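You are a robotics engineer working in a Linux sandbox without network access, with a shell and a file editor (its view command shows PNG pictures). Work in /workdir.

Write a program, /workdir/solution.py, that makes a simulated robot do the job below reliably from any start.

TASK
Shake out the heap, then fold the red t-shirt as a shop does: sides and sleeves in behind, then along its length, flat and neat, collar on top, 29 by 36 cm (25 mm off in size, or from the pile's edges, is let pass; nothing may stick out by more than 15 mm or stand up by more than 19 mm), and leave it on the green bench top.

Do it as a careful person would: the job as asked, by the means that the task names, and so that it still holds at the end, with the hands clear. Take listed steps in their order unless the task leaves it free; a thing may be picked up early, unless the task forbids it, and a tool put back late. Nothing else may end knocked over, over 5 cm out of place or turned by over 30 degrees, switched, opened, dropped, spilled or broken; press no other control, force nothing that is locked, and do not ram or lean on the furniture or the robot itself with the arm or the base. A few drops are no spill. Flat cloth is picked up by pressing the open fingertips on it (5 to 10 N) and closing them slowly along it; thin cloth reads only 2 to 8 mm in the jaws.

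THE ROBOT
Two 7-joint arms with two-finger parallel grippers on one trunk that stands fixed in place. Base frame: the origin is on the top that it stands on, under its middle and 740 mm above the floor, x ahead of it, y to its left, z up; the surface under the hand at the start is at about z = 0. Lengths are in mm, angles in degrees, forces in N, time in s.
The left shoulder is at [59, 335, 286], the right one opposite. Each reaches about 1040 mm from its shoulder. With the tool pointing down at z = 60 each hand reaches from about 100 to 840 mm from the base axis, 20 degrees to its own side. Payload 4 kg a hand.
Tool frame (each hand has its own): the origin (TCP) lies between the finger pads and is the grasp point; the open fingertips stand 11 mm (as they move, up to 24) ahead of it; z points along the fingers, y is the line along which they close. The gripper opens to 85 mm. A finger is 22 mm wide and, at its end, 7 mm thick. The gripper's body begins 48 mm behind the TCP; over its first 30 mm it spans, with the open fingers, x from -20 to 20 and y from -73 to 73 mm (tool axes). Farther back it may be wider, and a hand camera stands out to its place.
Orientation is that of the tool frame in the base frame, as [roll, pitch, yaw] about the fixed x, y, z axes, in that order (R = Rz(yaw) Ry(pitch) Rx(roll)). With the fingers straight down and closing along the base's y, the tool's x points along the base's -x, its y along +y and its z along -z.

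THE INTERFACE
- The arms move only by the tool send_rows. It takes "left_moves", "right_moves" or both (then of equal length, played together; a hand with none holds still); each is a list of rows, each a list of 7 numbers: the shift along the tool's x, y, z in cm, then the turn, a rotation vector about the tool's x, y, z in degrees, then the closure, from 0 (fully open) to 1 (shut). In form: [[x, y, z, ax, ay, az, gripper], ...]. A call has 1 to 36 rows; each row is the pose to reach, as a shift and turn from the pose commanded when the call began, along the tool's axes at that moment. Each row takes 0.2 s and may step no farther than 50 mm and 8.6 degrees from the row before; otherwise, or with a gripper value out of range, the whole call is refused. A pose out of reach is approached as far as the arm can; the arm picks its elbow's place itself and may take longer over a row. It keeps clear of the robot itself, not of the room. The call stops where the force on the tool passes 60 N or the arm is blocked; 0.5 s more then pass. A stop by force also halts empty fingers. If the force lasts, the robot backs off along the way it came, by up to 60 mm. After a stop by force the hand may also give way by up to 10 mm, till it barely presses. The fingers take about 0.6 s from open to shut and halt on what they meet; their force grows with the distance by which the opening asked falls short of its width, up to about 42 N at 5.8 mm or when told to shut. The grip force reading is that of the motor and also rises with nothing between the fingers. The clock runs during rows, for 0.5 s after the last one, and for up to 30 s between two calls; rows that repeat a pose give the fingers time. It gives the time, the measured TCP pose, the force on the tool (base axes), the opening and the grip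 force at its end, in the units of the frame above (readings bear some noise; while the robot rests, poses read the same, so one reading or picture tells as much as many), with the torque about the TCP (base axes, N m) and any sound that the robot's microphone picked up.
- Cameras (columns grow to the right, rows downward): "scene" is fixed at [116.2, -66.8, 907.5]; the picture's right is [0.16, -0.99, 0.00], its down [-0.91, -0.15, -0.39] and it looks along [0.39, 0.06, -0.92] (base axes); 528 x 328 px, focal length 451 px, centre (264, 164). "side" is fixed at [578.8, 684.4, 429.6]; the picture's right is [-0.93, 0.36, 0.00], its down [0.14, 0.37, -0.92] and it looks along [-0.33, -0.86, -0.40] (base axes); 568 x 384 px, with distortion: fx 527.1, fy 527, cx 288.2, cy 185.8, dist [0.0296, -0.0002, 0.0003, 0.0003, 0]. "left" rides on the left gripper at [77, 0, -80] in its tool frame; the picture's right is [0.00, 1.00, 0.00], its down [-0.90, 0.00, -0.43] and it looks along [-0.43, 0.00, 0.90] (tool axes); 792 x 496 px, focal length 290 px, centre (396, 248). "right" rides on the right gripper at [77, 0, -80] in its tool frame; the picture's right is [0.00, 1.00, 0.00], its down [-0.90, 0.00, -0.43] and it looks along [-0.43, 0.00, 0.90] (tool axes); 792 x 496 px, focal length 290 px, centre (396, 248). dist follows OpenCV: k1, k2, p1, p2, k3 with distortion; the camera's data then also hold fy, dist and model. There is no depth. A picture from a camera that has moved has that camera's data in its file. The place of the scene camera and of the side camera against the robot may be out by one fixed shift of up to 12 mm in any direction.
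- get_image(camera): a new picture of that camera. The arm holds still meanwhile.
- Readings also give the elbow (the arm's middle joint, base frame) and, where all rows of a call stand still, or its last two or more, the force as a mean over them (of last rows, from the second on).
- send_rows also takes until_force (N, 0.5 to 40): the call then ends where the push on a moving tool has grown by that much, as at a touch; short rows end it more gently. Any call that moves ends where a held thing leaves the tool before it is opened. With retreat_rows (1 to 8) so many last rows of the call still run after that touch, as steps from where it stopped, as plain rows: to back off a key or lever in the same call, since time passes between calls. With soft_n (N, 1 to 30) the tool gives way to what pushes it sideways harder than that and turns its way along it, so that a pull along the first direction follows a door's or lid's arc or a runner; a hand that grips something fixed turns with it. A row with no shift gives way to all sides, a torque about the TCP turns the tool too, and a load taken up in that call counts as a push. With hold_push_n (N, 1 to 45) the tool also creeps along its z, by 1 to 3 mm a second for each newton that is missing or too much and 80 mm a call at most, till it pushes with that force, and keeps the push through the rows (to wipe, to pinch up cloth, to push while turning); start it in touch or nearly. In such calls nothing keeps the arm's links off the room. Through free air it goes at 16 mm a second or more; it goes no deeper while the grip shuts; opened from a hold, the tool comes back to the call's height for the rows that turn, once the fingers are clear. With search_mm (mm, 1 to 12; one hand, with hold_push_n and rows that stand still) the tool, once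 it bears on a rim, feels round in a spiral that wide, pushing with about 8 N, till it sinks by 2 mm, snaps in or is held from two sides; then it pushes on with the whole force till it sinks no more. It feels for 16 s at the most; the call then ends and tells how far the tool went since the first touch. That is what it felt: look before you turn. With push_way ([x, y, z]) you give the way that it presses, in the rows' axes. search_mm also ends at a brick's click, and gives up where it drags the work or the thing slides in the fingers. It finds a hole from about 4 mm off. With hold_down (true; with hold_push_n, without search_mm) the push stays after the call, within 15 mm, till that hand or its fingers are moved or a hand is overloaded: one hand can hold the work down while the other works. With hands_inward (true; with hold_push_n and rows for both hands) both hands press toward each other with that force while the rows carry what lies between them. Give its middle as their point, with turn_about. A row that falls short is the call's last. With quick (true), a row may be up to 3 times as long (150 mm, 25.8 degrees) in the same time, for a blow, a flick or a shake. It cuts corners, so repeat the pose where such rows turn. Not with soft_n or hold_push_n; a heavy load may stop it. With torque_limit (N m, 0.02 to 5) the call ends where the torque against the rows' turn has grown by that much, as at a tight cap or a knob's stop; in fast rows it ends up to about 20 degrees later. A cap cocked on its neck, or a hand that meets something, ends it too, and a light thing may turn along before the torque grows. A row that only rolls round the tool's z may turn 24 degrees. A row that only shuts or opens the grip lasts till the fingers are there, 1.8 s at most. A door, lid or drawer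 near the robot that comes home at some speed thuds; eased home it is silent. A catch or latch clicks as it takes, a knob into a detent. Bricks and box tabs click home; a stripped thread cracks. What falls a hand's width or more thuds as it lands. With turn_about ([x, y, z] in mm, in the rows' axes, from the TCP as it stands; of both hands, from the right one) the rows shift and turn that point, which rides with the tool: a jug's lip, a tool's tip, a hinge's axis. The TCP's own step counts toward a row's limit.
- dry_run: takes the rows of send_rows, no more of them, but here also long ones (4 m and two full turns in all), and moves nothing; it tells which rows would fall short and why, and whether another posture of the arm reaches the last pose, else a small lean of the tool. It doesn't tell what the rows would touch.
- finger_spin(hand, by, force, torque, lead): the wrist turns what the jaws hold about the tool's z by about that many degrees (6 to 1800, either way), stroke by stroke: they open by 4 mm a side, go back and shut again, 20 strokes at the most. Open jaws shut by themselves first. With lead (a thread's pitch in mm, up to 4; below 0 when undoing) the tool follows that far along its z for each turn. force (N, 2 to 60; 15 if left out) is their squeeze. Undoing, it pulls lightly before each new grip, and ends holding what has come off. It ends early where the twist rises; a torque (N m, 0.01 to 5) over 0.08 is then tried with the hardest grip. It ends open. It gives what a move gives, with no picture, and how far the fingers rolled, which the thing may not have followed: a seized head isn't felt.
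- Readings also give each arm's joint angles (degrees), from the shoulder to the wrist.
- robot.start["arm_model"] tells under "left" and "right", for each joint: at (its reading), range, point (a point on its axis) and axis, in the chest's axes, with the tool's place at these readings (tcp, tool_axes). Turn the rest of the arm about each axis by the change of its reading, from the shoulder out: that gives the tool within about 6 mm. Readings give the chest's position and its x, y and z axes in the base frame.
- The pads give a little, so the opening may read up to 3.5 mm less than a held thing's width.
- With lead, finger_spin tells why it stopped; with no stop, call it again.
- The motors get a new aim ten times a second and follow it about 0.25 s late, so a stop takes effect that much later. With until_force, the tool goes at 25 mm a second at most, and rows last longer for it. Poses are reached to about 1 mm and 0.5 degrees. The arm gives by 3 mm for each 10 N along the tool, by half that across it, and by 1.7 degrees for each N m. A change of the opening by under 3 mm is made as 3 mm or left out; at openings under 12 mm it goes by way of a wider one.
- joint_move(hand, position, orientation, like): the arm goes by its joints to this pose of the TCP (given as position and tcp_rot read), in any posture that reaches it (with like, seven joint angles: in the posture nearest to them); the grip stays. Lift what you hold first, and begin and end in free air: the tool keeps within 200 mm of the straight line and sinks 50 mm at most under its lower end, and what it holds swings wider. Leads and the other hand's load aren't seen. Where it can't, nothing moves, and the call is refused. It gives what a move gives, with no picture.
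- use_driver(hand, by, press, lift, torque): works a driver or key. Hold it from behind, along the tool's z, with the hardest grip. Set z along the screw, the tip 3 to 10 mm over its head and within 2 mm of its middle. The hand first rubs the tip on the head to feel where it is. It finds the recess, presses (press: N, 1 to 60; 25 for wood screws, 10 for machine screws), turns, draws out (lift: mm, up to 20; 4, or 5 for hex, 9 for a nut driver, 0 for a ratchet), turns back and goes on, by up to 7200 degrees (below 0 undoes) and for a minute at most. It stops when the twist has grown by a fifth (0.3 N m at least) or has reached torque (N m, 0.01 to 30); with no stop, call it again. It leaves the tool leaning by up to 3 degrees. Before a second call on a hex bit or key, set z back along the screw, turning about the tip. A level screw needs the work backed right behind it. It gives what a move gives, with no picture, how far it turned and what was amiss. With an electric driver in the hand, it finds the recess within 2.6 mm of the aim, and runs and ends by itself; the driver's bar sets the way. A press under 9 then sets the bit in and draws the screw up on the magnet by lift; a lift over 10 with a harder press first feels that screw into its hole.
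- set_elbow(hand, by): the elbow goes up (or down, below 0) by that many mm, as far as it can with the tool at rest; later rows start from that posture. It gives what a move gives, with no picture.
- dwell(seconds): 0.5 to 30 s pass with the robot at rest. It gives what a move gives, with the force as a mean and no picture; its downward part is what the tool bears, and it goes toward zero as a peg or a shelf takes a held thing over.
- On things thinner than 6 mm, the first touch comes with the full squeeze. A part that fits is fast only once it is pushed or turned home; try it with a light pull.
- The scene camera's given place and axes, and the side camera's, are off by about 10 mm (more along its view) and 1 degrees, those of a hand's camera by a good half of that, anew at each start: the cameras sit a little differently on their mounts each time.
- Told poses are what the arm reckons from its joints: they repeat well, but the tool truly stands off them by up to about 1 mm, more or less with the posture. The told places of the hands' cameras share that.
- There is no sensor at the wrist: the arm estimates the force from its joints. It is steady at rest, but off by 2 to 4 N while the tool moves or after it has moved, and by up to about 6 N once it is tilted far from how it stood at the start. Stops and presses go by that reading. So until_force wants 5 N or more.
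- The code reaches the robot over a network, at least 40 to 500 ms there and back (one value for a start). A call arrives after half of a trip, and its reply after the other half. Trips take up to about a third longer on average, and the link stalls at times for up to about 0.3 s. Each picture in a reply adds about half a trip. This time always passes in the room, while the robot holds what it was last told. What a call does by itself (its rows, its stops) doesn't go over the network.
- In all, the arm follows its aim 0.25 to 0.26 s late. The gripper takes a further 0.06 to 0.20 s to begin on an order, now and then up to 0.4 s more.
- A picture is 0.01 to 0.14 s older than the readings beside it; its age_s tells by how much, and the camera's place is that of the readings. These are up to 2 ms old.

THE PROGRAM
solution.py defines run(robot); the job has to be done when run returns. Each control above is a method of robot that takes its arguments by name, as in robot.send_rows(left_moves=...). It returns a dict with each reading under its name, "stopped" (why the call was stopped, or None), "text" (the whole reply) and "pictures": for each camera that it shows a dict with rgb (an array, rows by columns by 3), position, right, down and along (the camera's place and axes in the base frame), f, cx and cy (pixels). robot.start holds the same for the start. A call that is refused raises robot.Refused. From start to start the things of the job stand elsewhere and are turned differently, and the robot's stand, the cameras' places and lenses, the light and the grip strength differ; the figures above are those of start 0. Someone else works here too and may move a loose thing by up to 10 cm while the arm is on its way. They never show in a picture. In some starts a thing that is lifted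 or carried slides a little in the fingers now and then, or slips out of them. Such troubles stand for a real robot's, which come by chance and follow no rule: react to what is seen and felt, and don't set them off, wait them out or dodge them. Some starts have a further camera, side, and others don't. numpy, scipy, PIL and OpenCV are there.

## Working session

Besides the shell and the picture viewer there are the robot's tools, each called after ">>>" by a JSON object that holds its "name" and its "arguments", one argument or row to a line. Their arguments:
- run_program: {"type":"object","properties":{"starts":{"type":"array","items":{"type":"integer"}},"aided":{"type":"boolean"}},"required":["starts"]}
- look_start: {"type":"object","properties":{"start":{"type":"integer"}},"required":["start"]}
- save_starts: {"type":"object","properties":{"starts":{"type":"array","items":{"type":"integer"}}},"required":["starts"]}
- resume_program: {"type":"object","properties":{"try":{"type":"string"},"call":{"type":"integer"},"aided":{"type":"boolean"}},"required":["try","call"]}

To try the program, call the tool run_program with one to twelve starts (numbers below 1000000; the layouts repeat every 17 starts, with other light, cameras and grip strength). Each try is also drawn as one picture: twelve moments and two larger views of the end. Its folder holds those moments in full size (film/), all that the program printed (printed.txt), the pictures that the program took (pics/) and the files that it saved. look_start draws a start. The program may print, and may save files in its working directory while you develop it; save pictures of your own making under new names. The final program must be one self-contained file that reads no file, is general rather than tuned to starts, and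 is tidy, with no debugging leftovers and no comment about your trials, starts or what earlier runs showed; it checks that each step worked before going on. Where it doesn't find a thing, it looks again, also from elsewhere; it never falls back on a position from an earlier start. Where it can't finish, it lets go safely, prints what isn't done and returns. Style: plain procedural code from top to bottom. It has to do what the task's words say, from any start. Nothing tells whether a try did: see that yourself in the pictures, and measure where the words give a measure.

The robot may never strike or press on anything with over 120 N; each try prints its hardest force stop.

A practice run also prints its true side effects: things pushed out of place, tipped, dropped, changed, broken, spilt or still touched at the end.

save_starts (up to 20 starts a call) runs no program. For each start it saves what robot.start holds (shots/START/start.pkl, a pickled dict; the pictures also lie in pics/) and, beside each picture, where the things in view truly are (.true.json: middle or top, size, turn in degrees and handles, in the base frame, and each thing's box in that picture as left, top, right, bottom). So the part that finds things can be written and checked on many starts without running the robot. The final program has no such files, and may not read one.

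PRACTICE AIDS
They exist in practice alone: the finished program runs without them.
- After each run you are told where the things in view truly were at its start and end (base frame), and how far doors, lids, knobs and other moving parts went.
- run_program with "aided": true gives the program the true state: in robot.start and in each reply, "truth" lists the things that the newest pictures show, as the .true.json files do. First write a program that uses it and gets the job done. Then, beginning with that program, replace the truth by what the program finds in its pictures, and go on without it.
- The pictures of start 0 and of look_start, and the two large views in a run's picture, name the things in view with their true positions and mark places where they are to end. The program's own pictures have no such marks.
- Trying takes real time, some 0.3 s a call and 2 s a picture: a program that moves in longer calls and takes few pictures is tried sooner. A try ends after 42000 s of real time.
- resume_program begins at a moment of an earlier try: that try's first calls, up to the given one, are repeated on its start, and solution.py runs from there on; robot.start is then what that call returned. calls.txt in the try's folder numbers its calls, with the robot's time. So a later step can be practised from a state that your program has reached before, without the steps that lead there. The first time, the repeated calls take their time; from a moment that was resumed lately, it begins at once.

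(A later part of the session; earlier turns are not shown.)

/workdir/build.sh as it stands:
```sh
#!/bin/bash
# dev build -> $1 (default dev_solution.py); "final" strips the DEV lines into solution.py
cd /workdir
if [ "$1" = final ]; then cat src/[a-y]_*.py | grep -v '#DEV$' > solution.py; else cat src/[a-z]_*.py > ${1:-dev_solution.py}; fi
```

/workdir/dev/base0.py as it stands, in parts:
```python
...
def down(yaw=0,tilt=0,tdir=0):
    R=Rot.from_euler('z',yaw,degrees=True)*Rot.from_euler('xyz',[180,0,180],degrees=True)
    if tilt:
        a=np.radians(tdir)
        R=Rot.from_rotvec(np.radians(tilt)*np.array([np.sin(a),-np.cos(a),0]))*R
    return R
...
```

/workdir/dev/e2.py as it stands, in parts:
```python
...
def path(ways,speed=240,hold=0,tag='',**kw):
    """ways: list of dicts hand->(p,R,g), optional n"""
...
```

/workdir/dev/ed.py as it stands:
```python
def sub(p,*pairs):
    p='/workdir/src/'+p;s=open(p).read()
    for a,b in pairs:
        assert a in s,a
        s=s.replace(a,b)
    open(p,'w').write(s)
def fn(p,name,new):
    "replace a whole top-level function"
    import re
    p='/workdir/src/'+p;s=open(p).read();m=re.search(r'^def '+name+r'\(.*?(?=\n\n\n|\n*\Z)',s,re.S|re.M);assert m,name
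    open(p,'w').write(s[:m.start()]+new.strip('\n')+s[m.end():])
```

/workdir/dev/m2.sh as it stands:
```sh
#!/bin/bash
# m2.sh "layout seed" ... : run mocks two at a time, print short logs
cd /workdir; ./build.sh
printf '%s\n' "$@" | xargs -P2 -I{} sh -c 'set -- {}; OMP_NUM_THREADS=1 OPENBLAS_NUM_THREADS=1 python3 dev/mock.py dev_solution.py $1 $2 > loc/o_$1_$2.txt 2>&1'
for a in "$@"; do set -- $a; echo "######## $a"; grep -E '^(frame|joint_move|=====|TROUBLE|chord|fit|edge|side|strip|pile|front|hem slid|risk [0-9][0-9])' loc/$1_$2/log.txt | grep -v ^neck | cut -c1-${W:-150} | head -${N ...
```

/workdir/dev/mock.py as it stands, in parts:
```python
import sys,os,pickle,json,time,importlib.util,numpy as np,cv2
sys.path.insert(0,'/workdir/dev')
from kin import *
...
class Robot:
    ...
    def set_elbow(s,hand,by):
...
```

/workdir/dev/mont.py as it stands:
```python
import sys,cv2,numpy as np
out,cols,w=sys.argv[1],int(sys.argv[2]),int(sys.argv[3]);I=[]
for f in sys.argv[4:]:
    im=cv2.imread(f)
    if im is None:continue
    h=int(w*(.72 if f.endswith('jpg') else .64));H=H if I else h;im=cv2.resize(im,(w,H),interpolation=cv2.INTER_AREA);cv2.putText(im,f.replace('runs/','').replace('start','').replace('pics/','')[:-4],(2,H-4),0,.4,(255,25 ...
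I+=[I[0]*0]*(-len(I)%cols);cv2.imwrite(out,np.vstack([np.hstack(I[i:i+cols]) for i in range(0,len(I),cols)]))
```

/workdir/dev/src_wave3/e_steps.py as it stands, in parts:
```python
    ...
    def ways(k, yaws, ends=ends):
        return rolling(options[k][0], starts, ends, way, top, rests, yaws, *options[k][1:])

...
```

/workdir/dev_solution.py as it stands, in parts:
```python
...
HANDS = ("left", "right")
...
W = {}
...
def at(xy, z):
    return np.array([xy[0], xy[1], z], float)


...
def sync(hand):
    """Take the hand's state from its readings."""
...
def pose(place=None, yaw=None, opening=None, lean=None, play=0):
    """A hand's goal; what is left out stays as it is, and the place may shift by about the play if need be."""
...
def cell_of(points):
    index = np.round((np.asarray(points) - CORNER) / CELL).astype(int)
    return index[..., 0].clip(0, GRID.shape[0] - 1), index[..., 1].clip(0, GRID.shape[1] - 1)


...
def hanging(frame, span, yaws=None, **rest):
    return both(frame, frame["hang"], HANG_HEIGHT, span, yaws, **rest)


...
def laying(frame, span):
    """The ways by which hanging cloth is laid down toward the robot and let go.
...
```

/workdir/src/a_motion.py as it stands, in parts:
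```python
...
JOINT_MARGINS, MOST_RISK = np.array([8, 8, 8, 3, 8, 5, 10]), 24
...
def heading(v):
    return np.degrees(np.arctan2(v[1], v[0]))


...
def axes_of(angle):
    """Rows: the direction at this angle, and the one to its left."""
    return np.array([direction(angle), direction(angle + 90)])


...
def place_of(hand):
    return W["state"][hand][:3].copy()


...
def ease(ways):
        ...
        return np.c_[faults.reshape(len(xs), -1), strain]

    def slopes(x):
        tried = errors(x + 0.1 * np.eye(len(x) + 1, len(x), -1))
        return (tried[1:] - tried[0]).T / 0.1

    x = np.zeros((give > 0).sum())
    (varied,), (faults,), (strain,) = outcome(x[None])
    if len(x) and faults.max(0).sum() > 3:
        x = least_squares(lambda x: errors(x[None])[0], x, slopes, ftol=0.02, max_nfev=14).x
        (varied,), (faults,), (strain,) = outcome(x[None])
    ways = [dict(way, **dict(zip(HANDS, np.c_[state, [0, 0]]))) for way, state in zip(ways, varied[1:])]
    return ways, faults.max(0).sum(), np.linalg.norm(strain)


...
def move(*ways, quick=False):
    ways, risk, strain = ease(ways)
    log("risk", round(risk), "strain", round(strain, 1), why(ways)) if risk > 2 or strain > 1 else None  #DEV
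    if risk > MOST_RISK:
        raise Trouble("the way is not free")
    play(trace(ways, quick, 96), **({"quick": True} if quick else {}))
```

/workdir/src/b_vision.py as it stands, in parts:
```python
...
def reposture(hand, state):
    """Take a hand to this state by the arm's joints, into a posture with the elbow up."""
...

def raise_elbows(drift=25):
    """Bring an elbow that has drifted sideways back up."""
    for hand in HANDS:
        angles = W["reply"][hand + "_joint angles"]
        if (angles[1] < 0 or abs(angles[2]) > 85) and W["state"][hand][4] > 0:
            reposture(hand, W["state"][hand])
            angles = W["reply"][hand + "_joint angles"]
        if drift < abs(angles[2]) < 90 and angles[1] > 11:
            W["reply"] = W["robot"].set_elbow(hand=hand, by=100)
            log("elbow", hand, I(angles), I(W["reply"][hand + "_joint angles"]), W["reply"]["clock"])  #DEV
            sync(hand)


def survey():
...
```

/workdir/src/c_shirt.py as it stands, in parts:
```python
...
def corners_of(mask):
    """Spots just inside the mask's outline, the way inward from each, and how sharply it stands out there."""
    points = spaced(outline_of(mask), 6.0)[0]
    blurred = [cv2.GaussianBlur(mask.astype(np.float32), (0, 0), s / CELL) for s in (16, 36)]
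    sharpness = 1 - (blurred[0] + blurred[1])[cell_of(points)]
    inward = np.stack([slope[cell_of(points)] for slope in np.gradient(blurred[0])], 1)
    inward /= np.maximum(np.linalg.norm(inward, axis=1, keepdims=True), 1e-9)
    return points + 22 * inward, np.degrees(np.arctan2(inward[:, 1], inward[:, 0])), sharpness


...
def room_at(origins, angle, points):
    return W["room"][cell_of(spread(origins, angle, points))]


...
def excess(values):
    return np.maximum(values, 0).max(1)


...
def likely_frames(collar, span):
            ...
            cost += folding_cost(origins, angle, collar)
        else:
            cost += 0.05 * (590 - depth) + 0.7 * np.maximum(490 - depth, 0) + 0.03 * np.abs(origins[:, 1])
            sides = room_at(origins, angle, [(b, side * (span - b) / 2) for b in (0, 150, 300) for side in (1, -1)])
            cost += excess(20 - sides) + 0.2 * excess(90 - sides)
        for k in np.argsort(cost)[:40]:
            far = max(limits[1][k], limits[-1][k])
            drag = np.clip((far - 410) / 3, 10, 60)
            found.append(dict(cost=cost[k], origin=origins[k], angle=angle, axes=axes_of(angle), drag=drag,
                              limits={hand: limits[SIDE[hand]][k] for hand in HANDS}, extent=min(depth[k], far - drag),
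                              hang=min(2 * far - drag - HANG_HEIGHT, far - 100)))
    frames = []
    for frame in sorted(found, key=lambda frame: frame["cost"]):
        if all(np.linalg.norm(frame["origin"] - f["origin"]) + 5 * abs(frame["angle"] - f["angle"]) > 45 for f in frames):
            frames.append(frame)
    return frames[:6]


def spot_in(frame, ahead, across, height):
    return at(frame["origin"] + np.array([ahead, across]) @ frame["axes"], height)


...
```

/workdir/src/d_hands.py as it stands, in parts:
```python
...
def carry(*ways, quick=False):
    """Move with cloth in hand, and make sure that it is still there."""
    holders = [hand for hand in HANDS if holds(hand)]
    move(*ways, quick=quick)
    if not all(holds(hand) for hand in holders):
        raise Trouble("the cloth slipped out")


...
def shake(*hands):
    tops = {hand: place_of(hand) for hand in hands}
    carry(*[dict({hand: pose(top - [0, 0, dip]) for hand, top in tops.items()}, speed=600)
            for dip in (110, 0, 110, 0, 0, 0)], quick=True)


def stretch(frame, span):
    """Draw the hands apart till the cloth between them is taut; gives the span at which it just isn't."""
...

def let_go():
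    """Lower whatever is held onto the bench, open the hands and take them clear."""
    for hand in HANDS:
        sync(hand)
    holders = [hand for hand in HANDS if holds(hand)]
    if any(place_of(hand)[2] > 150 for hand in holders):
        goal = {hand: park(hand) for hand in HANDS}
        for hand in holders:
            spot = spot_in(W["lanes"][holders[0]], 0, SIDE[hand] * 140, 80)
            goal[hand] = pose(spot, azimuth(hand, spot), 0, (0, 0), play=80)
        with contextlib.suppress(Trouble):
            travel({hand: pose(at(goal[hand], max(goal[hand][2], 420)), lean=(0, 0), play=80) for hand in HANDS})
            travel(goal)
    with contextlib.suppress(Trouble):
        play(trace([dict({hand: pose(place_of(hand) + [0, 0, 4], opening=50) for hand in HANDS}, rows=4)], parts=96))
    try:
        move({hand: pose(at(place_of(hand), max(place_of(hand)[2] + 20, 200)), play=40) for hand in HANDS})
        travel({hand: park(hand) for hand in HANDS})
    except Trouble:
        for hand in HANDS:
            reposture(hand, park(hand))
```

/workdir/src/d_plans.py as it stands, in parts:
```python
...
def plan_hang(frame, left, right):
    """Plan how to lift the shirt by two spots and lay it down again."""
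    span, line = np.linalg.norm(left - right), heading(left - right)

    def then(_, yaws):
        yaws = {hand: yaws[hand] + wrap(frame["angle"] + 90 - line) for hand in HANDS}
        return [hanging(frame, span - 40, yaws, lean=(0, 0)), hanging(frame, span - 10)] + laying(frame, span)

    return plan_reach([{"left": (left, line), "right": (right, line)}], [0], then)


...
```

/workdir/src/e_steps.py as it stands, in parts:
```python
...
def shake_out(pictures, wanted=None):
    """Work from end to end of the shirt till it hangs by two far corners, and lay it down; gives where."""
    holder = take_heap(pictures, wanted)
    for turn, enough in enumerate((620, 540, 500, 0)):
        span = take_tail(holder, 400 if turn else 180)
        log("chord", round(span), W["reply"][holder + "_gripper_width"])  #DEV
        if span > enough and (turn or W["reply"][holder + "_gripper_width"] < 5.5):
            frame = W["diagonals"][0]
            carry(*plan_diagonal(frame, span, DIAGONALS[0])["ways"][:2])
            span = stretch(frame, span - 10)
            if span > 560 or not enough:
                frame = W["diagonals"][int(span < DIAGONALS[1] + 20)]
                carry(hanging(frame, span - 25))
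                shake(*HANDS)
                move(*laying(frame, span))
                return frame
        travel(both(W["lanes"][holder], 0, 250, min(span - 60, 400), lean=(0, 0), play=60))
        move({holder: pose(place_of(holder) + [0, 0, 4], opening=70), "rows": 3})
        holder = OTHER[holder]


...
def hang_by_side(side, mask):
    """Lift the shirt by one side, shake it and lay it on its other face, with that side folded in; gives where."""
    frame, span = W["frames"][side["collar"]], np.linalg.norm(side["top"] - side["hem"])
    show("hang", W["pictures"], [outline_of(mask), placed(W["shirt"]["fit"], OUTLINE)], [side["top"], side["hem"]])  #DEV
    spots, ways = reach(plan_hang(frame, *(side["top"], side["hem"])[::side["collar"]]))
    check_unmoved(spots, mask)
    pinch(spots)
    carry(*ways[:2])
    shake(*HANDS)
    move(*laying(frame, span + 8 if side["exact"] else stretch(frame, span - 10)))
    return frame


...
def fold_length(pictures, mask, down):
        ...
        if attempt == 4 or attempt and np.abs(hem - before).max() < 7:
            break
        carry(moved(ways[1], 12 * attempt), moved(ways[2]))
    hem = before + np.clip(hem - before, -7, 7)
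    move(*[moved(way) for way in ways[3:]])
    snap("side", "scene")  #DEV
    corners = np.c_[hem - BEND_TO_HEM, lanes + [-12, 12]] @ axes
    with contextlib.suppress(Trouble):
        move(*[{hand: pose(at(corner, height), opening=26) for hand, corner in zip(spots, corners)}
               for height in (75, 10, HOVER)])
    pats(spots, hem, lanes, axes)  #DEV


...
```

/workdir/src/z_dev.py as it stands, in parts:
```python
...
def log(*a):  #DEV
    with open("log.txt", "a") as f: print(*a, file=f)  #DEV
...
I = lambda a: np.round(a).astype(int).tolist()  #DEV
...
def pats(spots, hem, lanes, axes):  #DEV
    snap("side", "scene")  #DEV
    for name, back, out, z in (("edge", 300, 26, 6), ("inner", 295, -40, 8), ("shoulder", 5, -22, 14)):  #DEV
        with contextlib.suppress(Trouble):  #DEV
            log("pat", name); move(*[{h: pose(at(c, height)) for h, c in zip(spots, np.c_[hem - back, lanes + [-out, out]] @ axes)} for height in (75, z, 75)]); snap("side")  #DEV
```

```bash
cd /workdir && awk "/^===== .'folds': 1/,0" loc/0_0/log.txt | cut -c1-260 | head -70; python3 dev/mont.py v/b.png 3 480 loc/0_0/s0{1,2,3}.jpg loc/14_0/s0{1,2,3}.jpg loc/3_0/s0{1,2,3}.jpg
```

```text
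===== {'folds': 1, 'hangs': 0, 'stuck': 0} 40.0
strip [673, 274] [14, 6] [1, 5] widths [264, 265, 268, 267, 274, 279, 275, 274, 271]
choose of 32 [(16, 1, 0)] 
#reach:955 rows 16 clock 45.3 dt 5.3 real 1 miss 1  
    l [359, 197, 110, 10, 42, 0, 1] F [0.3, -1.7, -0.1] w 42.0 q [25, 18, 2, 122, -2, 40, -31]
    r [174, 156, 110, 9, 42, 0, 0] F [-1.3, 1.5, -0.7] w 42.0 q [61, 39, -25, 90, 19, 56, -83]
    T [[352, -426, 6], [407, -414, 6], [351, -35, 22], [342, -48, 6]] [254, 207, 1] 0.52 33
unmoved right 0 0 4809
unmoved left 0 0 4700
#pinch:989 rows 12 clock 48.9 dt 3.6 real 3 miss 1  
    text ['']
    l [362, 180, 18, 10, 0, 0, 1] F [-1.3, -0.8, -1.9] w 4.3 q [27, 32, 2, 126, -4, 23, -32]
    r [177, 140, 18, 9, 0, 0, 0] F [-2.1, 0.7, -0.2] w 4.3 q [62, 45, -22, 98, 23, 42, -86]
    T [[351, -423, 6], [399, -408, 6], [360, -35, 20], [341, -44, 6]] [260, 164, 1] 0.49 56
#fold_length:1330 rows 14 clock 52.5 dt 3.6 real 5 miss 0  
    l [455, -361, 88, 9, 0, -1, 3] F [-1.4, 0.2, 0.8] w 4.3 q [60, 66, 4, 33, -7, 64, -66]
    r [267, -382, 88, 9, 0, 2, -1] F [0.7, 1.3, -0.5] w 4.3 q [-39, 14, -26, 139, 8, 33, 15]
    T [[351, -427, 6], [382, -396, 13], [365, -163, 6], [358, -208, 14]] [352, -359, 71] 0.25 125
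hem slid [-1, -2]
#fold_length:1336 rows 4 clock 54.4 dt 1.9 real 3 miss 0  
    l [461, -398, 21, 9, 0, 0, 2] F [-1.3, 0.3, -0.7] w 4.3 q [61, 72, 4, 33, -8, 53, -67]
    r [273, -420, 21, 10, 0, 1, 0] F [0.0, 0.2, -0.9] w 4.3 q [-38, 29, -17, 139, 20, 21, 13]
    T [[349, -430, 6], [384, -401, 12], [369, -171, 6], [359, -218, 13]] [358, -393, 20] 0.25 59
hem slid [3, 0]
#fold_length:1338 rows 9 clock 57.3 dt 2.9 real 6 miss 0  
    l [471, -458, 110, 9, 42, 0, 2] F [0.3, -1.2, 1.1] w 42.0 q [63, 67, 4, 32, -8, 45, -68]
    r [284, -482, 110, 10, 42, 1, 0] F [-0.4, 0.7, 0.5] w 42.0 q [-62, 15, -32, 131, 12, 37, 32]
    T [[338, -427, 7], [385, -384, 10], [368, -171, 6], [353, -216, 15]] [347, -390, 20] 0.26 34
#fold_length:1342 rows 13 clock 60.6 dt 3.3 real 6 miss 0  
    l [428, -130, 110, 9, 26, 0, 2] F [1.4, 0.4, -0.3] w 26.0 q [52, 47, 4, 67, -5, 67, -57]
    r [217, -159, 110, 10, 26, 1, 0] F [0.8, -0.7, -0.1] w 26.0 q [7, 11, -45, 138, 13, 34, -52]
    T [[321, -425, 6], [377, -385, 11], [367, -167, 6], [350, -218, 15]] [336, -382, 17] 0.26 34
pat edge
#pats:1485 rows 5 clock 62.3 dt 1.7 real 3 miss 1  
    l [441, -123, 75, 9, 26, 0, 2] F [-1.3, -0.9, 1.0] w 26.0 q [51, 50, 4, 68, -5, 63, -55]
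    r [202, -157, 75, 10, 26, 1, 0] F [0.3, 1.0, -0.2] w 26.0 q [16, 20, -41, 139, 25, 31, -68]
    T [[318, -421, 6], [378, -385, 11], [364, -166, 6], [339, -214, 16]] [334, -378, 16] 0.26 33
pat inner
risk 1 strain 4.2 right joint 4 3 row 4 at [268, -150, 8, 21, 26, -1, -8]
#pats:1485 rows 7 clock 64.7 dt 2.4 real 4 miss 0  
    l [377, -139, 75, 13, 26, 5, 15] F [-0.2, 0.9, -0.0] w 26.0 q [52, 56, 2, 57, -10, 80, -60]
    r [268, -150, 75, 21, 26, -1, -8] F [1.3, 0.1, -1.9] w 26.0 q [20, 20, -35, 138, 41, 28, -69]
    T [[316, -416, 7], [384, -385, 10], [366, -164, 6], [333, -213, 17]] [337, -375, 17] 0.27 33
pat shoulder
risk 57 strain 1.6 left short 23 row 3 at [417, -310, 75, 14, 26, 0, 16] q [54, 79, 2, 2, -16, 100, -71]; left joint 4 0 row 2 at [408, -271, 75, 14, 26, 1, 16]; right joint 4 0 row 2 at [283, -286, 75, 21, 26, -1, -7]; arms 14 row/balls [2, 5, 4] at [408, -27
choose of 4 [(3, 9, 1)] 
#travel:888 rows 16 clock 69.0 dt 4.3 real 8 miss 0  
    l [406, -76, 450, 100, 85, -3, 2] F [1.1, -0.9, 0.5] w 85.0 q [57, 25, 21, 48, -15, 98, -142]
    r [492, -488, 450, -78, 85, -1, -1] F [2.3, 1.1, 0.6] w 85.0 q [-30, 16, -16, 59, 6, 98, -62]
    T [[309, -413, 7], [377, -379, 10], [363, -161, 6], [337, -212, 15]] [334, -370, 15] 0.27 34
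===== {'folds': 2, 'hangs': 0, 'stuck': 0} 69.0
pile [325, 296] [2, 5] [3, 4] widths [298, 294, 285, 271]
```

View /workdir/v/b.png

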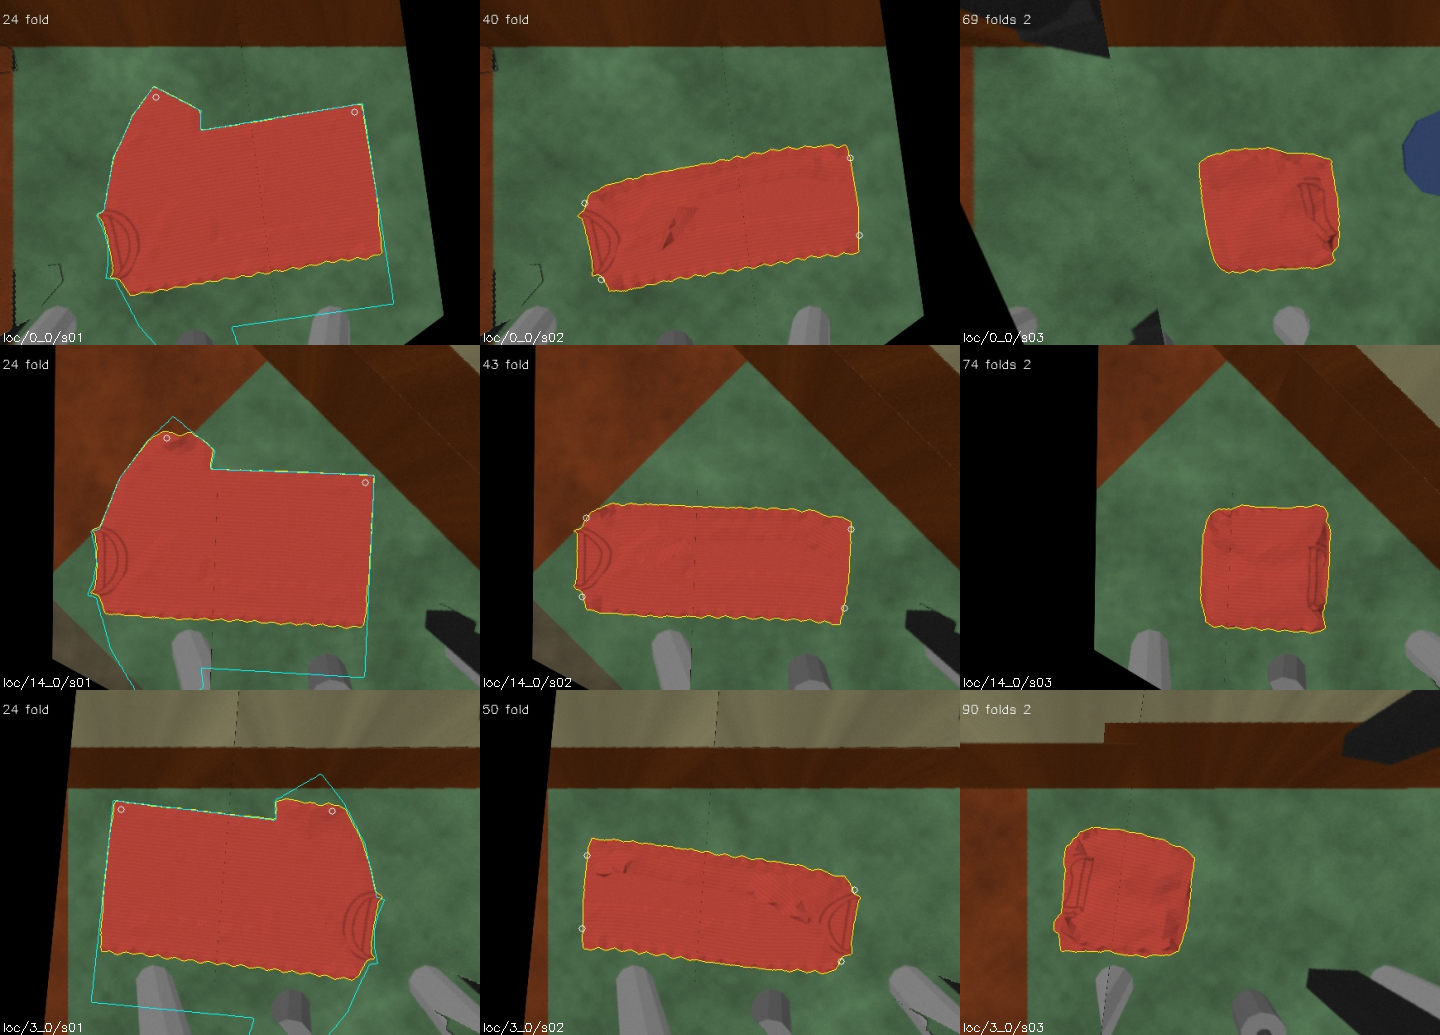

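```bash
cd /workdir && cat > /tmp/e.py <<'E'
import sys;sys.path.insert(0,'/workdir/dev')
from ed import *
fn('b_vision.py','raise_elbows','''
def raise_elbows(drift=25):
    """Bring an elbow that has drifted sideways back up."""
    for hand in HANDS:
        angles = W["reply"][hand + "_joint angles"]
        if drift < abs(angles[2]) < 110 and angles[1] > 11:
            W["reply"] = W["robot"].set_elbow(hand=hand, by=100)
            log("elbow", hand, I(angles), I(W["reply"][hand + "_joint angles"]), W["reply"]["clock"])  #DEV
            sync(hand)
        angles = W["reply"][hand + "_joint angles"]
        if abs(angles[2]) > (85 if angles[1] > 0 else 45) and W["state"][hand][4] > 0:
            reposture(hand, W["state"][hand])
''')
sub('e_steps.py',('pose(at(corner, height), opening=26)','pose(at(corner, height), opening=26, lean=(0, 0))'))
sub('z_dev.py',('pose(at(c, height))','pose(at(c, height), lean=(0, 0))'))
E
python3 /tmp/e.py; (N=60 dev/m2.sh "0 1" "12 2" "3 3" "14 4" "1 5" "4 6" "7 1" "13 2" "6 3" "16 4" "5 5" "9 6" > /tmp/full1.txt 2>&1 &) ; sleep 560; ls -la loc/o_*.txt | tail -20
```

```text
-rw-r--r-- 1 agent agent    0 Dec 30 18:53 loc/o_1_5.txt
-rw-r--r-- 1 agent agent  853 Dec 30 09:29 loc/o_2_3.txt
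-rw-r--r-- 1 agent agent  622 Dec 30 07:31 loc/o_2_6.txt
-rw-r--r-- 1 agent agent  338 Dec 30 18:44 loc/o_3_0.txt
-rw-r--r-- 1 agent agent  792 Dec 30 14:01 loc/o_3_1.txt
-rw-r--r-- 1 agent agent  995 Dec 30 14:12 loc/o_3_2.txt
-rw-r--r-- 1 agent agent 1216 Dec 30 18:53 loc/o_3_3.txt
-rw-r--r-- 1 agent agent  448 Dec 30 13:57 loc/o_4_1.txt
-rw-r--r-- 1 agent agent  768 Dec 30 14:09 loc/o_4_2.txt
-rw-r--r-- 1 agent agent  892 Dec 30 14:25 loc/o_4_3.txt
-rw-r--r-- 1 agent agent 1462 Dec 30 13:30 loc/o_5_1.txt
-rw-r--r-- 1 agent agent  736 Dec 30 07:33 loc/o_5_7.txt
-rw-r--r-- 1 agent agent 1395 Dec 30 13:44 loc/o_6_1.txt
-rw-r--r-- 1 agent agent  796 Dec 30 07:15 loc/o_6_3.txt
-rw-r--r-- 1 agent agent  708 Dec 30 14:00 loc/o_7_1.txt
-rw-r--r-- 1 agent agent  828 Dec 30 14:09 loc/o_7_2.txt
-rw-r--r-- 1 agent agent  893 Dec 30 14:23 loc/o_7_3.txt
-rw-r--r-- 1 agent agent  282 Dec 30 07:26 loc/o_9_1.txt
-rw-r--r-- 1 agent agent  936 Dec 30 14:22 loc/o_9_2.txt
-rw-r--r-- 1 agent agent  607 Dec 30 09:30 loc/o_9_4.txt
```

```bash
cd /workdir; pgrep -af mock.py | head; cat > dev/sum.sh <<'E'
#!/bin/bash
# sum.sh dir... : short log of a mock or remote run
for d in "$@"; do echo "######## $d"; grep -E '^(frame|joint_move|=====|TROUBLE|chord|fit|edge|side|strip|pile|front|hem slid|risk [0-9][0-9])' $d/log.txt | sed -E "s/np.float64//g; s/'//g" | cut -c1-${W:-130} | head -${N:-60}; f=loc/o_$(basename $d).txt; [ -f $f ] && grep -v holds $f; done
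E
chmod +x dev/sum.sh; dev/sum.sh loc/0_1 loc/12_2 loc/3_3 loc/14_4
```

```text
######## loc/0_1
frame 1 {cost: 7, origin: [170, -160], angle: 9, extent: 530} [590, 495]
frame -1 {cost: 38, origin: [170, -136], angle: 3, extent: 503} [550, 520]
frame 0 {cost: 11, origin: [205, -100], angle: -6, extent: 497} [460, 540]
frame 0 {cost: 10, origin: [180, -172], angle: 0, extent: 487} [525, 525]
===== {folds: 0, hangs: 0, stuck: 0} 17.8
chord 485 4.3
chord 619 4.3
===== {folds: 0, hangs: 0, stuck: 0} 101.7
fit [(1545, (1.0), [124, 603, 86]), (327, (0.44), [59, 526, -232]), (166, (0.34), [10, 219, -443])]
edge [-292, 347] bow 49 share 1.0
front -0.02
side 1 1.0 0.0 turn -143
side -1 1.0 0.0 turn 58
TROUBLE the cloth slipped out
===== {folds: 0, hangs: 0, stuck: 0.5} 127.1
fit [(1054, (0.85), [130, 614, 113]), (253, (0.39), [63, 572, -217]), (137, (0.32), [17, 290, -454])]
edge [-267, 301] bow 35 share 0.85
front -0.021
side 1 1.0 0.0 turn -144
side -1 0.81 0.82 turn 60
TROUBLE the cloth slipped out
===== {folds: 0, hangs: 0, stuck: 1.0} 151.8
fit [(1117, (0.88), [138, 621, 147]), (286, (0.39), [72, 608, -206]), (232, (0.36), [24, 380, -453])]
edge [-231, 250] bow 29 share 0.88
front -0.02
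side 1 0.83 0.0 turn -155
side -1 0.83 0.79 turn 54
TROUBLE the cloth slipped out
===== {folds: 0, hangs: 0, stuck: 1.5} 174.7
fit [(1130, (0.91), [141, 654, 149]), (623, (0.51), [70, 670, -214]), (76, (0.31), [251, 310, -96])]
edge [-287, 233] bow 30 share 0.91
front -0.019
side 1 1.0 0.0 turn -152
side -1 0.69 0.89 turn 46
TROUBLE the cloth slipped out
===== {folds: 0, hangs: 0, stuck: 2.0} 197.3
chord 536 4.3
chord 510 4.3
chord 563 4.3
===== {folds: 0, hangs: 0, stuck: 0} 300.7
fit [(983, (0.89), [197, 127, 174]), (839, (0.78), [350, 170, -491]), (363, (0.46), [81, 519, -184])]
edge [197, -21] bow 7 share 0.89
front 0.001
side 1 0.0 0.4 turn -173
side -1 1.0 1.0 turn -9
TROUBLE the cloth slipped out
===== {folds: 0, hangs: 0, stuck: 0.5} 327.7
fit [(770, (0.61), [85, 562, -169]), (531, (0.53), [126, 479, 136]), (452, (0.49), [342, 201, -444])]
edge [-6523, 13188] bow 189 share 0.61
front -0.027
side 1 0.91 0.0 turn -34
side -1 0.24 0.0 turn 125
TROUBLE no side of the shirt lies open
Not done: the shirt is not folded.
clock 334 awake 190 compute 44.1 real 217
######## loc/12_2
frame 1 {cost: 43, origin: [190, 140], angle: 3, extent: 493} [535, 500]
frame -1 {cost: 7, origin: [175, 200], angle: -12, extent: 530} [480, 590]
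frame 0 {cost: 16, origin: [220, 224], angle: -6, extent: 490} [450, 530]
frame 0 {cost: 10, origin: [180, 176], angle: 0, extent: 487} [525, 525]
===== {folds: 0, hangs: 0, stuck: 0} 20.8
chord 421 4.3
chord 498 4.3
chord 534 4.3
chord 485 4.3
===== {folds: 0, hangs: 0, stuck: 0} 155.5
fit [(560, (0.59), [51, 468, -12]), (320, (0.46), [103, 477, 192]), (496, (0.75), [252, -132, 320])]
edge [-279, 405] bow 117 share 0.59
front -0.054
side 1 0.87 0.0 turn -65
side -1 0.17 0.0 turn -177
TROUBLE the held thing left the tool
===== {folds: 0, hangs: 0, stuck: 0.5} 175.8
fit [(554, (0.58), [49, 459, -11]), (304, (0.45), [104, 474, 196]), (460, (0.72), [251, -135, 328])]
edge [-264, 397] bow 117 share 0.58
front -0.058
side 1 0.87 0.0 turn -65
side -1 0.17 0.0 turn -177
TROUBLE the held thing left the tool
===== {folds: 0, hangs: 0, stuck: 1.0} 193.8
fit [(522, (0.58), [50, 458, -10]), (357, (0.48), [104, 468, 199]), (453, (0.72), [252, -140, 326])]
edge [-279, 404] bow 126 share 0.58
front -0.056
side 1 0.87 0.0 turn -65
side -1 0.2 0.0 turn -177
TROUBLE the held thing left the tool
===== {folds: 0, hangs: 0, stuck: 1.5} 209.4
fit [(526, (0.58), [50, 457, -10]), (367, (0.49), [104, 468, 199]), (458, (0.73), [252, -141, 326])]
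edge [-276, 404] bow 129 share 0.58
front -0.045
side 1 0.89 0.0 turn -65
side -1 0.2 0.0 turn -177
TROUBLE the held thing left the tool
===== {folds: 0, hangs: 0, stuck: 2.0} 227.3
chord 557 4.3
chord 559 4.3
===== {folds: 0, hangs: 0, stuck: 0} 303.9
fit [(1035, (0.87), [337, 120, -197]), (616, (0.61), [179, 218, 478]), (411, (0.5), [43, 429, -45])]
edge [139, -79] bow 15 share 0.87
front 0.001
side 1 1.0 0.7 turn 12
side -1 0.0 0.88 turn -170
TROUBLE the cloth slipped out
===== {folds: 0, hangs: 0, stuck: 0.5} 329.9
fit [(784, (0.79), [158, 462, 456]), (271, (0.41), [99, 546, 127]), (572, (0.67), [333, 168, -180])]
edge [-67, 118] bow 23 share 0.79
front -0.021
side 1 0.0 0.0 turn 171
side -1 0.71 0.85 turn 26
TROUBLE the cloth slipped out
Not done: the shirt is not folded.
162.7 right TORN
183.1 right TORN
200.6 left TORN
216.6 right TORN
clock 347 awake 239 compute 45.1 real 252
######## loc/3_3
frame 1 {cost: 221, origin: [95, 164], angle: -6, extent: 393} [385, 425]
frame -1 {cost: 210, origin: [95, 152], angle: -6, extent: 433} [385, 445]
frame 0 {cost: 132, origin: [135, 128], angle: 6, extent: 370} [410, 330]
frame 0 {cost: 96, origin: [95, 164], angle: -6, extent: 412} [375, 450]
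===== {folds: 0, hangs: 0, stuck: 0} 18.7
chord 382 4.3
chord 610 4.3
===== {folds: 0, hangs: 0, stuck: 0} 101.0
fit [(1393, (1.0), [40, 366, -116]), (250, (0.42), [106, 376, 216]), (-356, (0.02), [295, 193, 508])]
edge [-241, 396] bow 58 share 1.0
front -0.02
side 1 1.0 0.0 turn -38
side -1 1.0 0.0 turn 161
TROUBLE the cloth slipped out
===== {folds: 0, hangs: 0, stuck: 0.5} 133.7
fit [(1033, (0.93), [33, 354, -153]), (251, (0.41), [99, 415, 169]), (206, (0.39), [133, 365, 312])]
edge [-264, 316] bow 120 share 0.93
front -0.016
side 1 0.81 0.0 turn -37
side -1 0.82 0.0 turn 162
TROUBLE the cloth slipped out
===== {folds: 0, hangs: 0, stuck: 1.0} 154.9
fit [(1031, (0.92), [33, 399, -141]), (367, (0.46), [103, 447, 218]), (154, (0.48), [299, -225, 20])]
edge [-332, 326] bow 122 share 0.92
front -0.025
side 1 0.89 0.0 turn -32
side -1 1.0 0.0 turn 159
TROUBLE the cloth slipped out
===== {folds: 0, hangs: 0, stuck: 1.5} 178.3
fit [(1003, (0.92), [29, 399, -149]), (153, (0.35), [91, 481, 138]), (382, (0.47), [123, 445, 298])]
edge [-319, 318] bow 114 share 0.92
front -0.019
side 1 0.87 0.0 turn -28
side -1 1.0 0.0 turn 163
TROUBLE the cloth slipped out
===== {folds: 0, hangs: 0, stuck: 2.0} 200.0
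chord 615 4.3
joint_move left [410, 510, 360, 90, 85, 0, 0] [-28, 10, 0, 83, 0, 86, -62] 251.1
chord 551 4.3
===== {folds: 0, hangs: 0, stuck: 0} 288.8
fit [(1068, (0.98), [45, 418, -94]), (207, (0.39), [111, 399, 242]), (-342, (0.0), [300, 157, 538])]
edge [-378, 387] bow 90 share 0.98
front -0.026
side 1 0.84 0.0 turn -43
side -1 1.0 0.0 turn 148
TROUBLE the cloth slipped out
===== {folds: 0, hangs: 0, stuck: 0.5} 314.9
fit [(1017, (0.94), [40, 444, -103]), (574, (0.59), [118, 484, 249]), (227, (0.49), [310, -169, -49])]
edge [-382, 350] bow 75 share 0.94
front -0.022
side 1 1.0 0.0 turn -40
side -1 1.0 0.0 turn 154
TROUBLE the cloth slipped out
Not done: the shirt is not folded.
clock 333 awake 171 compute 59.7 real 231
######## loc/14_4
frame 1 {cost: 201, origin: [120, 224], angle: -3, extent: 457} [480, 385]
frame -1 {cost: 379, origin: [120, 284], angle: -51, extent: 507} [495, 555]
frame 0 {cost: 83, origin: [135, 248], angle: -18, extent: 425} [505, 345]
frame 0 {cost: 83, origin: [105, 212], angle: -12, extent: 430} [510, 350]
===== {folds: 0, hangs: 0, stuck: 0} 18.4
chord 413 4.3
chord 602 4.3
risk 17 strain 4.2 right joint 7 0 row 18 at [116, -133, 40, -101, 0, 1, 14]; right room 9 row 26 at [31, -106, 8, -89, 38, 4, 20]
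===== {folds: 0, hangs: 0, stuck: 0} 109.4
fit [(1449, (1.0), [115, 524, 394]), (281, (0.43), [49, 389, 82]), (318, (0.53), [268, -127, 260])]
edge [-257, 367] bow 39 share 1.0
front -0.021
side 1 1.0 0.0 turn 170
side -1 1.0 0.0 turn 55
TROUBLE the cloth slipped out
===== {folds: 0, hangs: 0, stuck: 0.5} 135.9
fit [(1020, (0.92), [123, 536, 413]), (202, (0.38), [59, 459, 101]), (136, (0.4), [288, -140, 115])]
edge [-245, 366] bow 42 share 0.92
front -0.02
side 1 1.0 0.0 turn 162
side -1 0.95 0.0 turn 45
TROUBLE the cloth slipped out
===== {folds: 0, hangs: 0, stuck: 1.0} 161.8
fit [(979, (0.88), [131, 551, 438]), (440, (0.49), [34, 445, 8]), (346, (0.43), [73, 537, 169])]
edge [-236, 352] bow 37 share 0.88
front -0.019
side 1 1.0 0.0 turn 156
side -1 0.92 0.0 turn 38
TROUBLE the cloth slipped out
===== {folds: 0, hangs: 0, stuck: 1.5} 181.3
fit [(1004, (0.83), [135, 562, 449]), (664, (0.6), [64, 616, 161]), (394, (0.47), [36, 489, 13])]
edge [-232, 333] bow 33 share 0.83
front -0.019
side 1 1.0 0.0 turn 151
side -1 0.91 0.0 turn 34
TROUBLE the cloth slipped out
===== {folds: 0, hangs: 0, stuck: 2.0} 200.5
chord 554 4.3
chord 577 4.3
===== {folds: 0, hangs: 0, stuck: 0} 286.0
fit [(1576, (1.0), [36, 437, -83]), (284, (0.41), [102, 471, 251]), (415, (0.58), [243, -71, 344])]
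edge [-356, 323] bow 42 share 1.0
front -0.022
side 1 1.0 0.84 turn -87
side -1 1.0 0.0 turn 158
chord 601 4.3
chord 472 4.3
chord 580 4.3
Not done: the shirt is not folded.
clock 386 awake 262 compute 172.1 real 429
```

```bash
cd /workdir && cat > /tmp/e.py <<'E'
import sys;sys.path.insert(0,'/workdir/dev')
from ed import *
sub('d_plans.py',('''        return [hanging(frame, span - 40, yaws, lean=(0, 0)), hanging(frame, span - 10)] + laying(frame, span)''','''        return [hanging(frame, span - 40, yaws, opening=0, lean=(0, 0)), hanging(frame, span - 10), *laying(frame, span)]'''))
E
python3 /tmp/e.py; for d in 1_5 4_6 7_1 13_2 6_3 16_4 5_5 9_6; do echo "## $d"; grep -E '^(frame|joint_move|TROUBLE|chord|risk [0-9][0-9])' loc/$d/log.txt | grep -v slipped | sed "s/'//g" | cut -c1-170 | head -14;  grep -v holds loc/o_$d.txt | tail -5; done; (N=60 dev/m2.sh "14 4" "3 3" "1 5" "4 6" "7 1" "13 2" "0 1" "12 3" > /tmp/full1.txt 2>&1 &)
```

```text
## 1_5
frame 1 {cost: 165, origin: [130, 248], angle: 0, extent: 510} [560, 400]
frame -1 {cost: 151, origin: [120, 236], angle: -3, extent: 403} [435, 395]
frame 0 {cost: 82, origin: [135, 248], angle: -18, extent: 425} [505, 345]
frame 0 {cost: 49, origin: [215, 356], angle: -15, extent: 465} [545, 385]
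chord 503 4.3
chord 546 4.3
chord 526 4.3
chord 559 4.3
Not done: the shirt is not folded.
clock 334 awake 187 compute 63.3 real 247
## 4_6
frame 1 {cost: 88, origin: [115, 164], angle: -15, extent: 510} [560, 400]
frame -1 {cost: 116, origin: [115, 164], angle: -15, extent: 408} [440, 400]
frame 0 {cost: 59, origin: [150, 236], angle: -21, extent: 470} [550, 390]
frame 0 {cost: 40, origin: [125, 200], angle: -18, extent: 472} [550, 395]
chord 590 4.3
chord 549 4.3
risk 42 strain 2.8 right joint 4 0 row 21 at [57, -74, 7, 85, 0, 6, 2]; right room -23 row 25 at [47, -71, 8, 85, 38, 6, 2]
TROUBLE the way is not free
chord 561 4.3
chord 495 4.3
chord 495 4.3
chord 567 4.3
risk 30 strain 4.7 right joint 4 1 row 25 at [49, -66, 8, 88, 38, 8, 16]; right room -12 row 25 at [49, -66, 8, 88, 38, 8, 16]
TROUBLE the way is not free
Not done: the shirt is not folded.
clock 337 awake 280 compute 52.3 real 265
## 7_1
frame 1 {cost: 46, origin: [140, 152], angle: -18, extent: 530} [590, 430]
frame -1 {cost: 92, origin: [135, 116], angle: -27, extent: 433} [465, 425]
frame 0 {cost: 34, origin: [150, 176], angle: -27, extent: 492} [560, 425]
frame 0 {cost: 22, origin: [175, 200], angle: -21, extent: 492} [565, 420]
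chord 366 4.3
chord 560 4.3
joint_move right [268, -120, 450, -117, 85, 0, 0] [44, -4, -1, 82, 0, 99, -162] 159.2
joint_move right [268, -120, 450, 63, 85, 0, 0] [44, -4, -1, 82, 0, 99, 18] 228.4
chord 525 4.3
chord 470 4.3
chord 624 4.3
Not done: the shirt is not folded.
clock 358 awake 186 compute 140.9 real 324
## 13_2
frame 1 {cost: 41, origin: [135, -160], angle: 15, extent: 513} [565, 410]
frame -1 {cost: 82, origin: [120, 80], angle: -24, extent: 510} [400, 560]
frame 0 {cost: 37, origin: [120, -184], angle: -3, extent: 477} [465, 510]
frame 0 {cost: 18, origin: [115, -208], angle: 0, extent: 463} [490, 490]
chord 333 4.3
chord 556 4.3
chord 530 4.3
chord 577 4.3
Not done: the shirt is not folded.
clock 348 awake 177 compute 70.9 real 262
## 6_3
frame 1 {cost: 11, origin: [165, -160], angle: 15, extent: 527} [585, 430]
frame -1 {cost: 71, origin: [175, -160], angle: -12, extent: 507} [430, 555]
frame 0 {cost: 17, origin: [165, -268], angle: 6, extent: 490} [530, 450]
frame 0 {cost: 17, origin: [150, -220], angle: 12, extent: 492} [540, 445]
chord 406 4.3
chord 618 4.3
risk 38 strain 7.9 right room -26 row 8 at [675, -382, 0, 4, 0, 3, -43]
TROUBLE the way is not free
chord 589 4.3
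chord 584 4.3
Not done: the shirt is not folded.
clock 333 awake 175 compute 67.1 real 252
## 16_4
frame 1 {cost: 11, origin: [165, -160], angle: 15, extent: 527} [585, 430]
frame -1 {cost: 48, origin: [145, 92], angle: -30, extent: 523} [420, 580]
frame 0 {cost: 27, origin: [140, -256], angle: 15, extent: 490} [550, 430]
frame 0 {cost: 18, origin: [165, -148], angle: -6, extent: 490} [455, 530]
chord 430 4.3
chord 567 4.3
chord 575 4.3
chord 597 4.3
Not done: the shirt is not folded.
clock 336 awake 169 compute 47.2 real 210
## 5_5
frame 1 {cost: 14, origin: [225, -124], angle: 12, extent: 507} [555, 430]
frame -1 {cost: 19, origin: [225, 104], angle: -12, extent: 507} [430, 555]
frame 0 {cost: 12, origin: [205, -100], angle: -6, extent: 500} [465, 545]
frame 0 {cost: 10, origin: [165, -184], angle: 0, extent: 497} [540, 540]
chord 424 4.3
chord 572 4.3
chord 553 4.3
chord 570 4.3
Not done: the shirt is not folded.
clock 345 awake 173 compute 39.7 real 206
## 9_6
frame 1 {cost: 7, origin: [170, -160], angle: 9, extent: 530} [590, 495]
frame -1 {cost: 38, origin: [170, -136], angle: 3, extent: 507} [555, 520]
frame 0 {cost: 12, origin: [205, -100], angle: -6, extent: 500} [465, 545]
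frame 0 {cost: 10, origin: [170, -184], angle: 0, extent: 493} [535, 535]
chord 589 4.3
chord 638 4.3
chord 509 4.3
chord 584 4.3
Not done: the shirt is not folded.
clock 351 awake 182 compute 49.7 real 189
```

```bash
cd /workdir && grep -B12 -A3 '^risk 38' loc/6_3/log.txt | cut -c1-200; grep -B9 '^risk 42' loc/4_6/log.txt | cut -c1-200; grep -hE '^(risk [0-9]+ strain ([6-9]|[0-9][0-9])|risk [0-9][0-9])' loc/{0_1,12_2,5_5,9_6,16_4,13_2,7_1,4_6,6_3}/log.txt | cut -c1-200
```

```text
neck 0.011
front -0.009
side 1 0.81 0.0 turn -34
side -1 0.81 0.0 turn -175
choose of 16 [(1, 55, 15), (9, 39, 11), (2, 66, 14), (13, 53, 15), (3, 28, 6), (5, 42, 12), (10, 133, 32), (11, 28, 7)] right room 10 row 19 at [675, -382, 0, 4, 42, 4, -27]
risk 5 strain 2.5 right room 11 row 16 at [675, -382, 110, 4, 42, 3, -43]
#reach:955 rows 18 clock 180.1 dt 9.3 real 9 miss 0  
    l [463, 150, 110, 111, 42, 0, 0] F [0.2, 0.0, 0.1] w 42.0 q [30, 30, 9, 103, -6, 48, -130]
    r [675, -382, 110, 4, 42, 3, -43] F [1.3, -1.3, 1.2] w 42.0 q [-31, 62, -24, 132, 14, -80, 26]
    T [[473, 167, 5], [560, -224, 33], [231, -445, 47], [616, -191, 1]] [596, -499, 1] 0.64 68
unmoved left 0 0 2539
unmoved right 0 0 5669
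risk 38 strain 7.9 right room -26 row 8 at [675, -382, 0, 4, 0, 3, -43]
TROUBLE the way is not free
#let_go:1039 rows 4 clock 182.1 dt 2.0 real 0 miss 0  
    l [463, 150, 114, 111, 50, 0, 0] F [0.1, -0.6, 0.2] w 50.0 q [30, 29, 9, 103, -6, 48, -130]
stretch 599 10.1
#shake_out:1200 rows 2 clock 82.5 dt 1.1 real 1 miss 0  
    l [636, 316, 590, 69, 0, 0, 0] F [-0.2, -0.6, -1.1] w 4.3 q [-6, 20, -16, 34, 9, 93, -74]
    r [417, -177, 590, 63, 0, 1, -4] F [0.5, -0.4, 2.0] w 4.3 q [34, -7, -5, 66, 19, 91, 30]
    T [[482, -186, 333], [403, -163, 606], [438, 155, 371], [523, 167, 314]] [627, 347, 638] 0.27 644
#shake:998 rows 10 clock 85.2 dt 2.7 real 2 miss 0 {'quick': True} 
    l [636, 316, 590, 69, 0, 0, 0] F [1.0, 0.9, -0.1] w 4.3 q [-6, 20, -16, 34, 9, 93, -74]
    r [417, -177, 590, 63, 0, 1, -4] F [-0.5, -0.7, 0.0] w 4.3 q [32, -7, -6, 66, 19, 91, 30]
    T [[474, -182, 332], [403, -163, 606], [435, 158, 371], [517, 171, 313]] [627, 347, 638] 0.27 644
risk 42 strain 2.8 right joint 4 0 row 21 at [57, -74, 7, 85, 0, 6, 2]; right room -23 row 25 at [47, -71, 8, 85, 38, 6, 2]
risk 1 strain 6.3 right joint 4 0 row 0 at [221, -472, 65, 72, 42, -1, -7]
risk 42 strain 2.8 right joint 4 0 row 21 at [57, -74, 7, 85, 0, 6, 2]; right room -23 row 25 at [47, -71, 8, 85, 38, 6, 2]
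risk 30 strain 4.7 right joint 4 1 row 25 at [49, -66, 8, 88, 38, 8, 16]; right room -12 row 25 at [49, -66, 8, 88, 38, 8, 16]
risk 38 strain 7.9 right room -26 row 8 at [675, -382, 0, 4, 0, 3, -43]
risk 0 strain 8.4 
```

```bash
cd /workdir && cat > /tmp/e.py <<'E'
import sys;sys.path.insert(0,'/workdir/dev')
from ed import *
sub('a_motion.py',('''    if len(x) and faults.max(0).sum() > 3:''','''    if len(x) and faults.max(0).sum() > (MOST_RISK - 4 if all("eased" in way for way in ways) else 3):'''),
('''    ways = [dict(way, **dict(zip(HANDS, np.c_[state, [0, 0]]))) for way, state in zip(ways, varied[1:])]''',
 '''    ways = [dict(way, eased=True, **dict(zip(HANDS, np.c_[state, [0, 0]]))) for way, state in zip(ways, varied[1:])]'''))
sub('c_shirt.py',('''    """Spots just inside the mask's outline, the way inward from each, and how sharply it stands out there."""''',
'''    """Spots just inside the mask's outline, the way inward from each, and how well a corner stands out there."""'''),
('''    return points + 22 * inward, np.degrees(np.arctan2(inward[:, 1], inward[:, 0])), sharpness''',
'''    spots = points + 22 * inward
    return spots, heading(inward.T), sharpness - np.maximum(45 - W["room"][cell_of(spots)], 0) / 60'''),
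('''            found.append(dict(cost=cost[k], origin=origins[k], angle=angle, axes=axes_of(angle), drag=drag,''',
'''            found.append(dict(cost=cost[k], origin=origins[k], angle=angle, axes=axes_of(angle), span=span, drag=drag,'''),
('''def spot_in(frame''','''def suited(frame, span):
    """The frame, moved along its line so that hands this far apart, not as planned, have room at its near end."""
    shifts = np.linspace(-0.5, 0.5, 11) * (frame["span"] - span)
    origins = frame["origin"] + np.outer(shifts, frame["axes"][1])
    room = room_at(origins, frame["angle"], [(10, span / 2), (10, -span / 2)])
    return dict(frame, origin=origins[(excess(100 - room) + 0.1 * np.abs(shifts)).argmin()])


def spot_in(frame'''))
sub('d_hands.py',('''def let_go():''','''def lay_down(frame, span):
    """Shake the cloth that hangs from both hands, and lay it down."""
    frame = suited(frame, span)
    carry(hanging(frame, span - 18))
    shake(*HANDS)
    move(*laying(frame, span))


def let_go():'''))
sub('d_plans.py',('''    span, line = np.linalg.norm(left - right), heading(left - right)

    def then''','''    span, line = np.linalg.norm(left - right), heading(left - right)
    frame = suited(frame, span)

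    def then'''))
sub('e_steps.py',('''                carry(hanging(frame, span - 25))
                shake(*HANDS)
                move(*laying(frame, span))
''','''                lay_down(frame, span)
'''),('''    carry(*ways[:2])
    shake(*HANDS)
    move(*laying(frame, span + 8 if side["exact"] else stretch(frame, span - 10)))
''','''    carry(*ways[:2])
    lay_down(frame, span + 8 if side["exact"] else stretch(suited(frame, span), span - 10))
'''))
sub('d_hands.py',('''    carry(hanging(frame, span - 18))
    shake''','''    if any(np.linalg.norm(place_of(hand) - goal[:3]) > 3 for hand, goal in hanging(frame, span - 18).items()):
        carry(hanging(frame, span - 18))
    shake'''))
E
python3 /tmp/e.py; ./build.sh; dev/sum.sh loc/14_4 loc/3_3 | grep -v ^frame
```

```text
######## loc/14_4
######## loc/3_3
```

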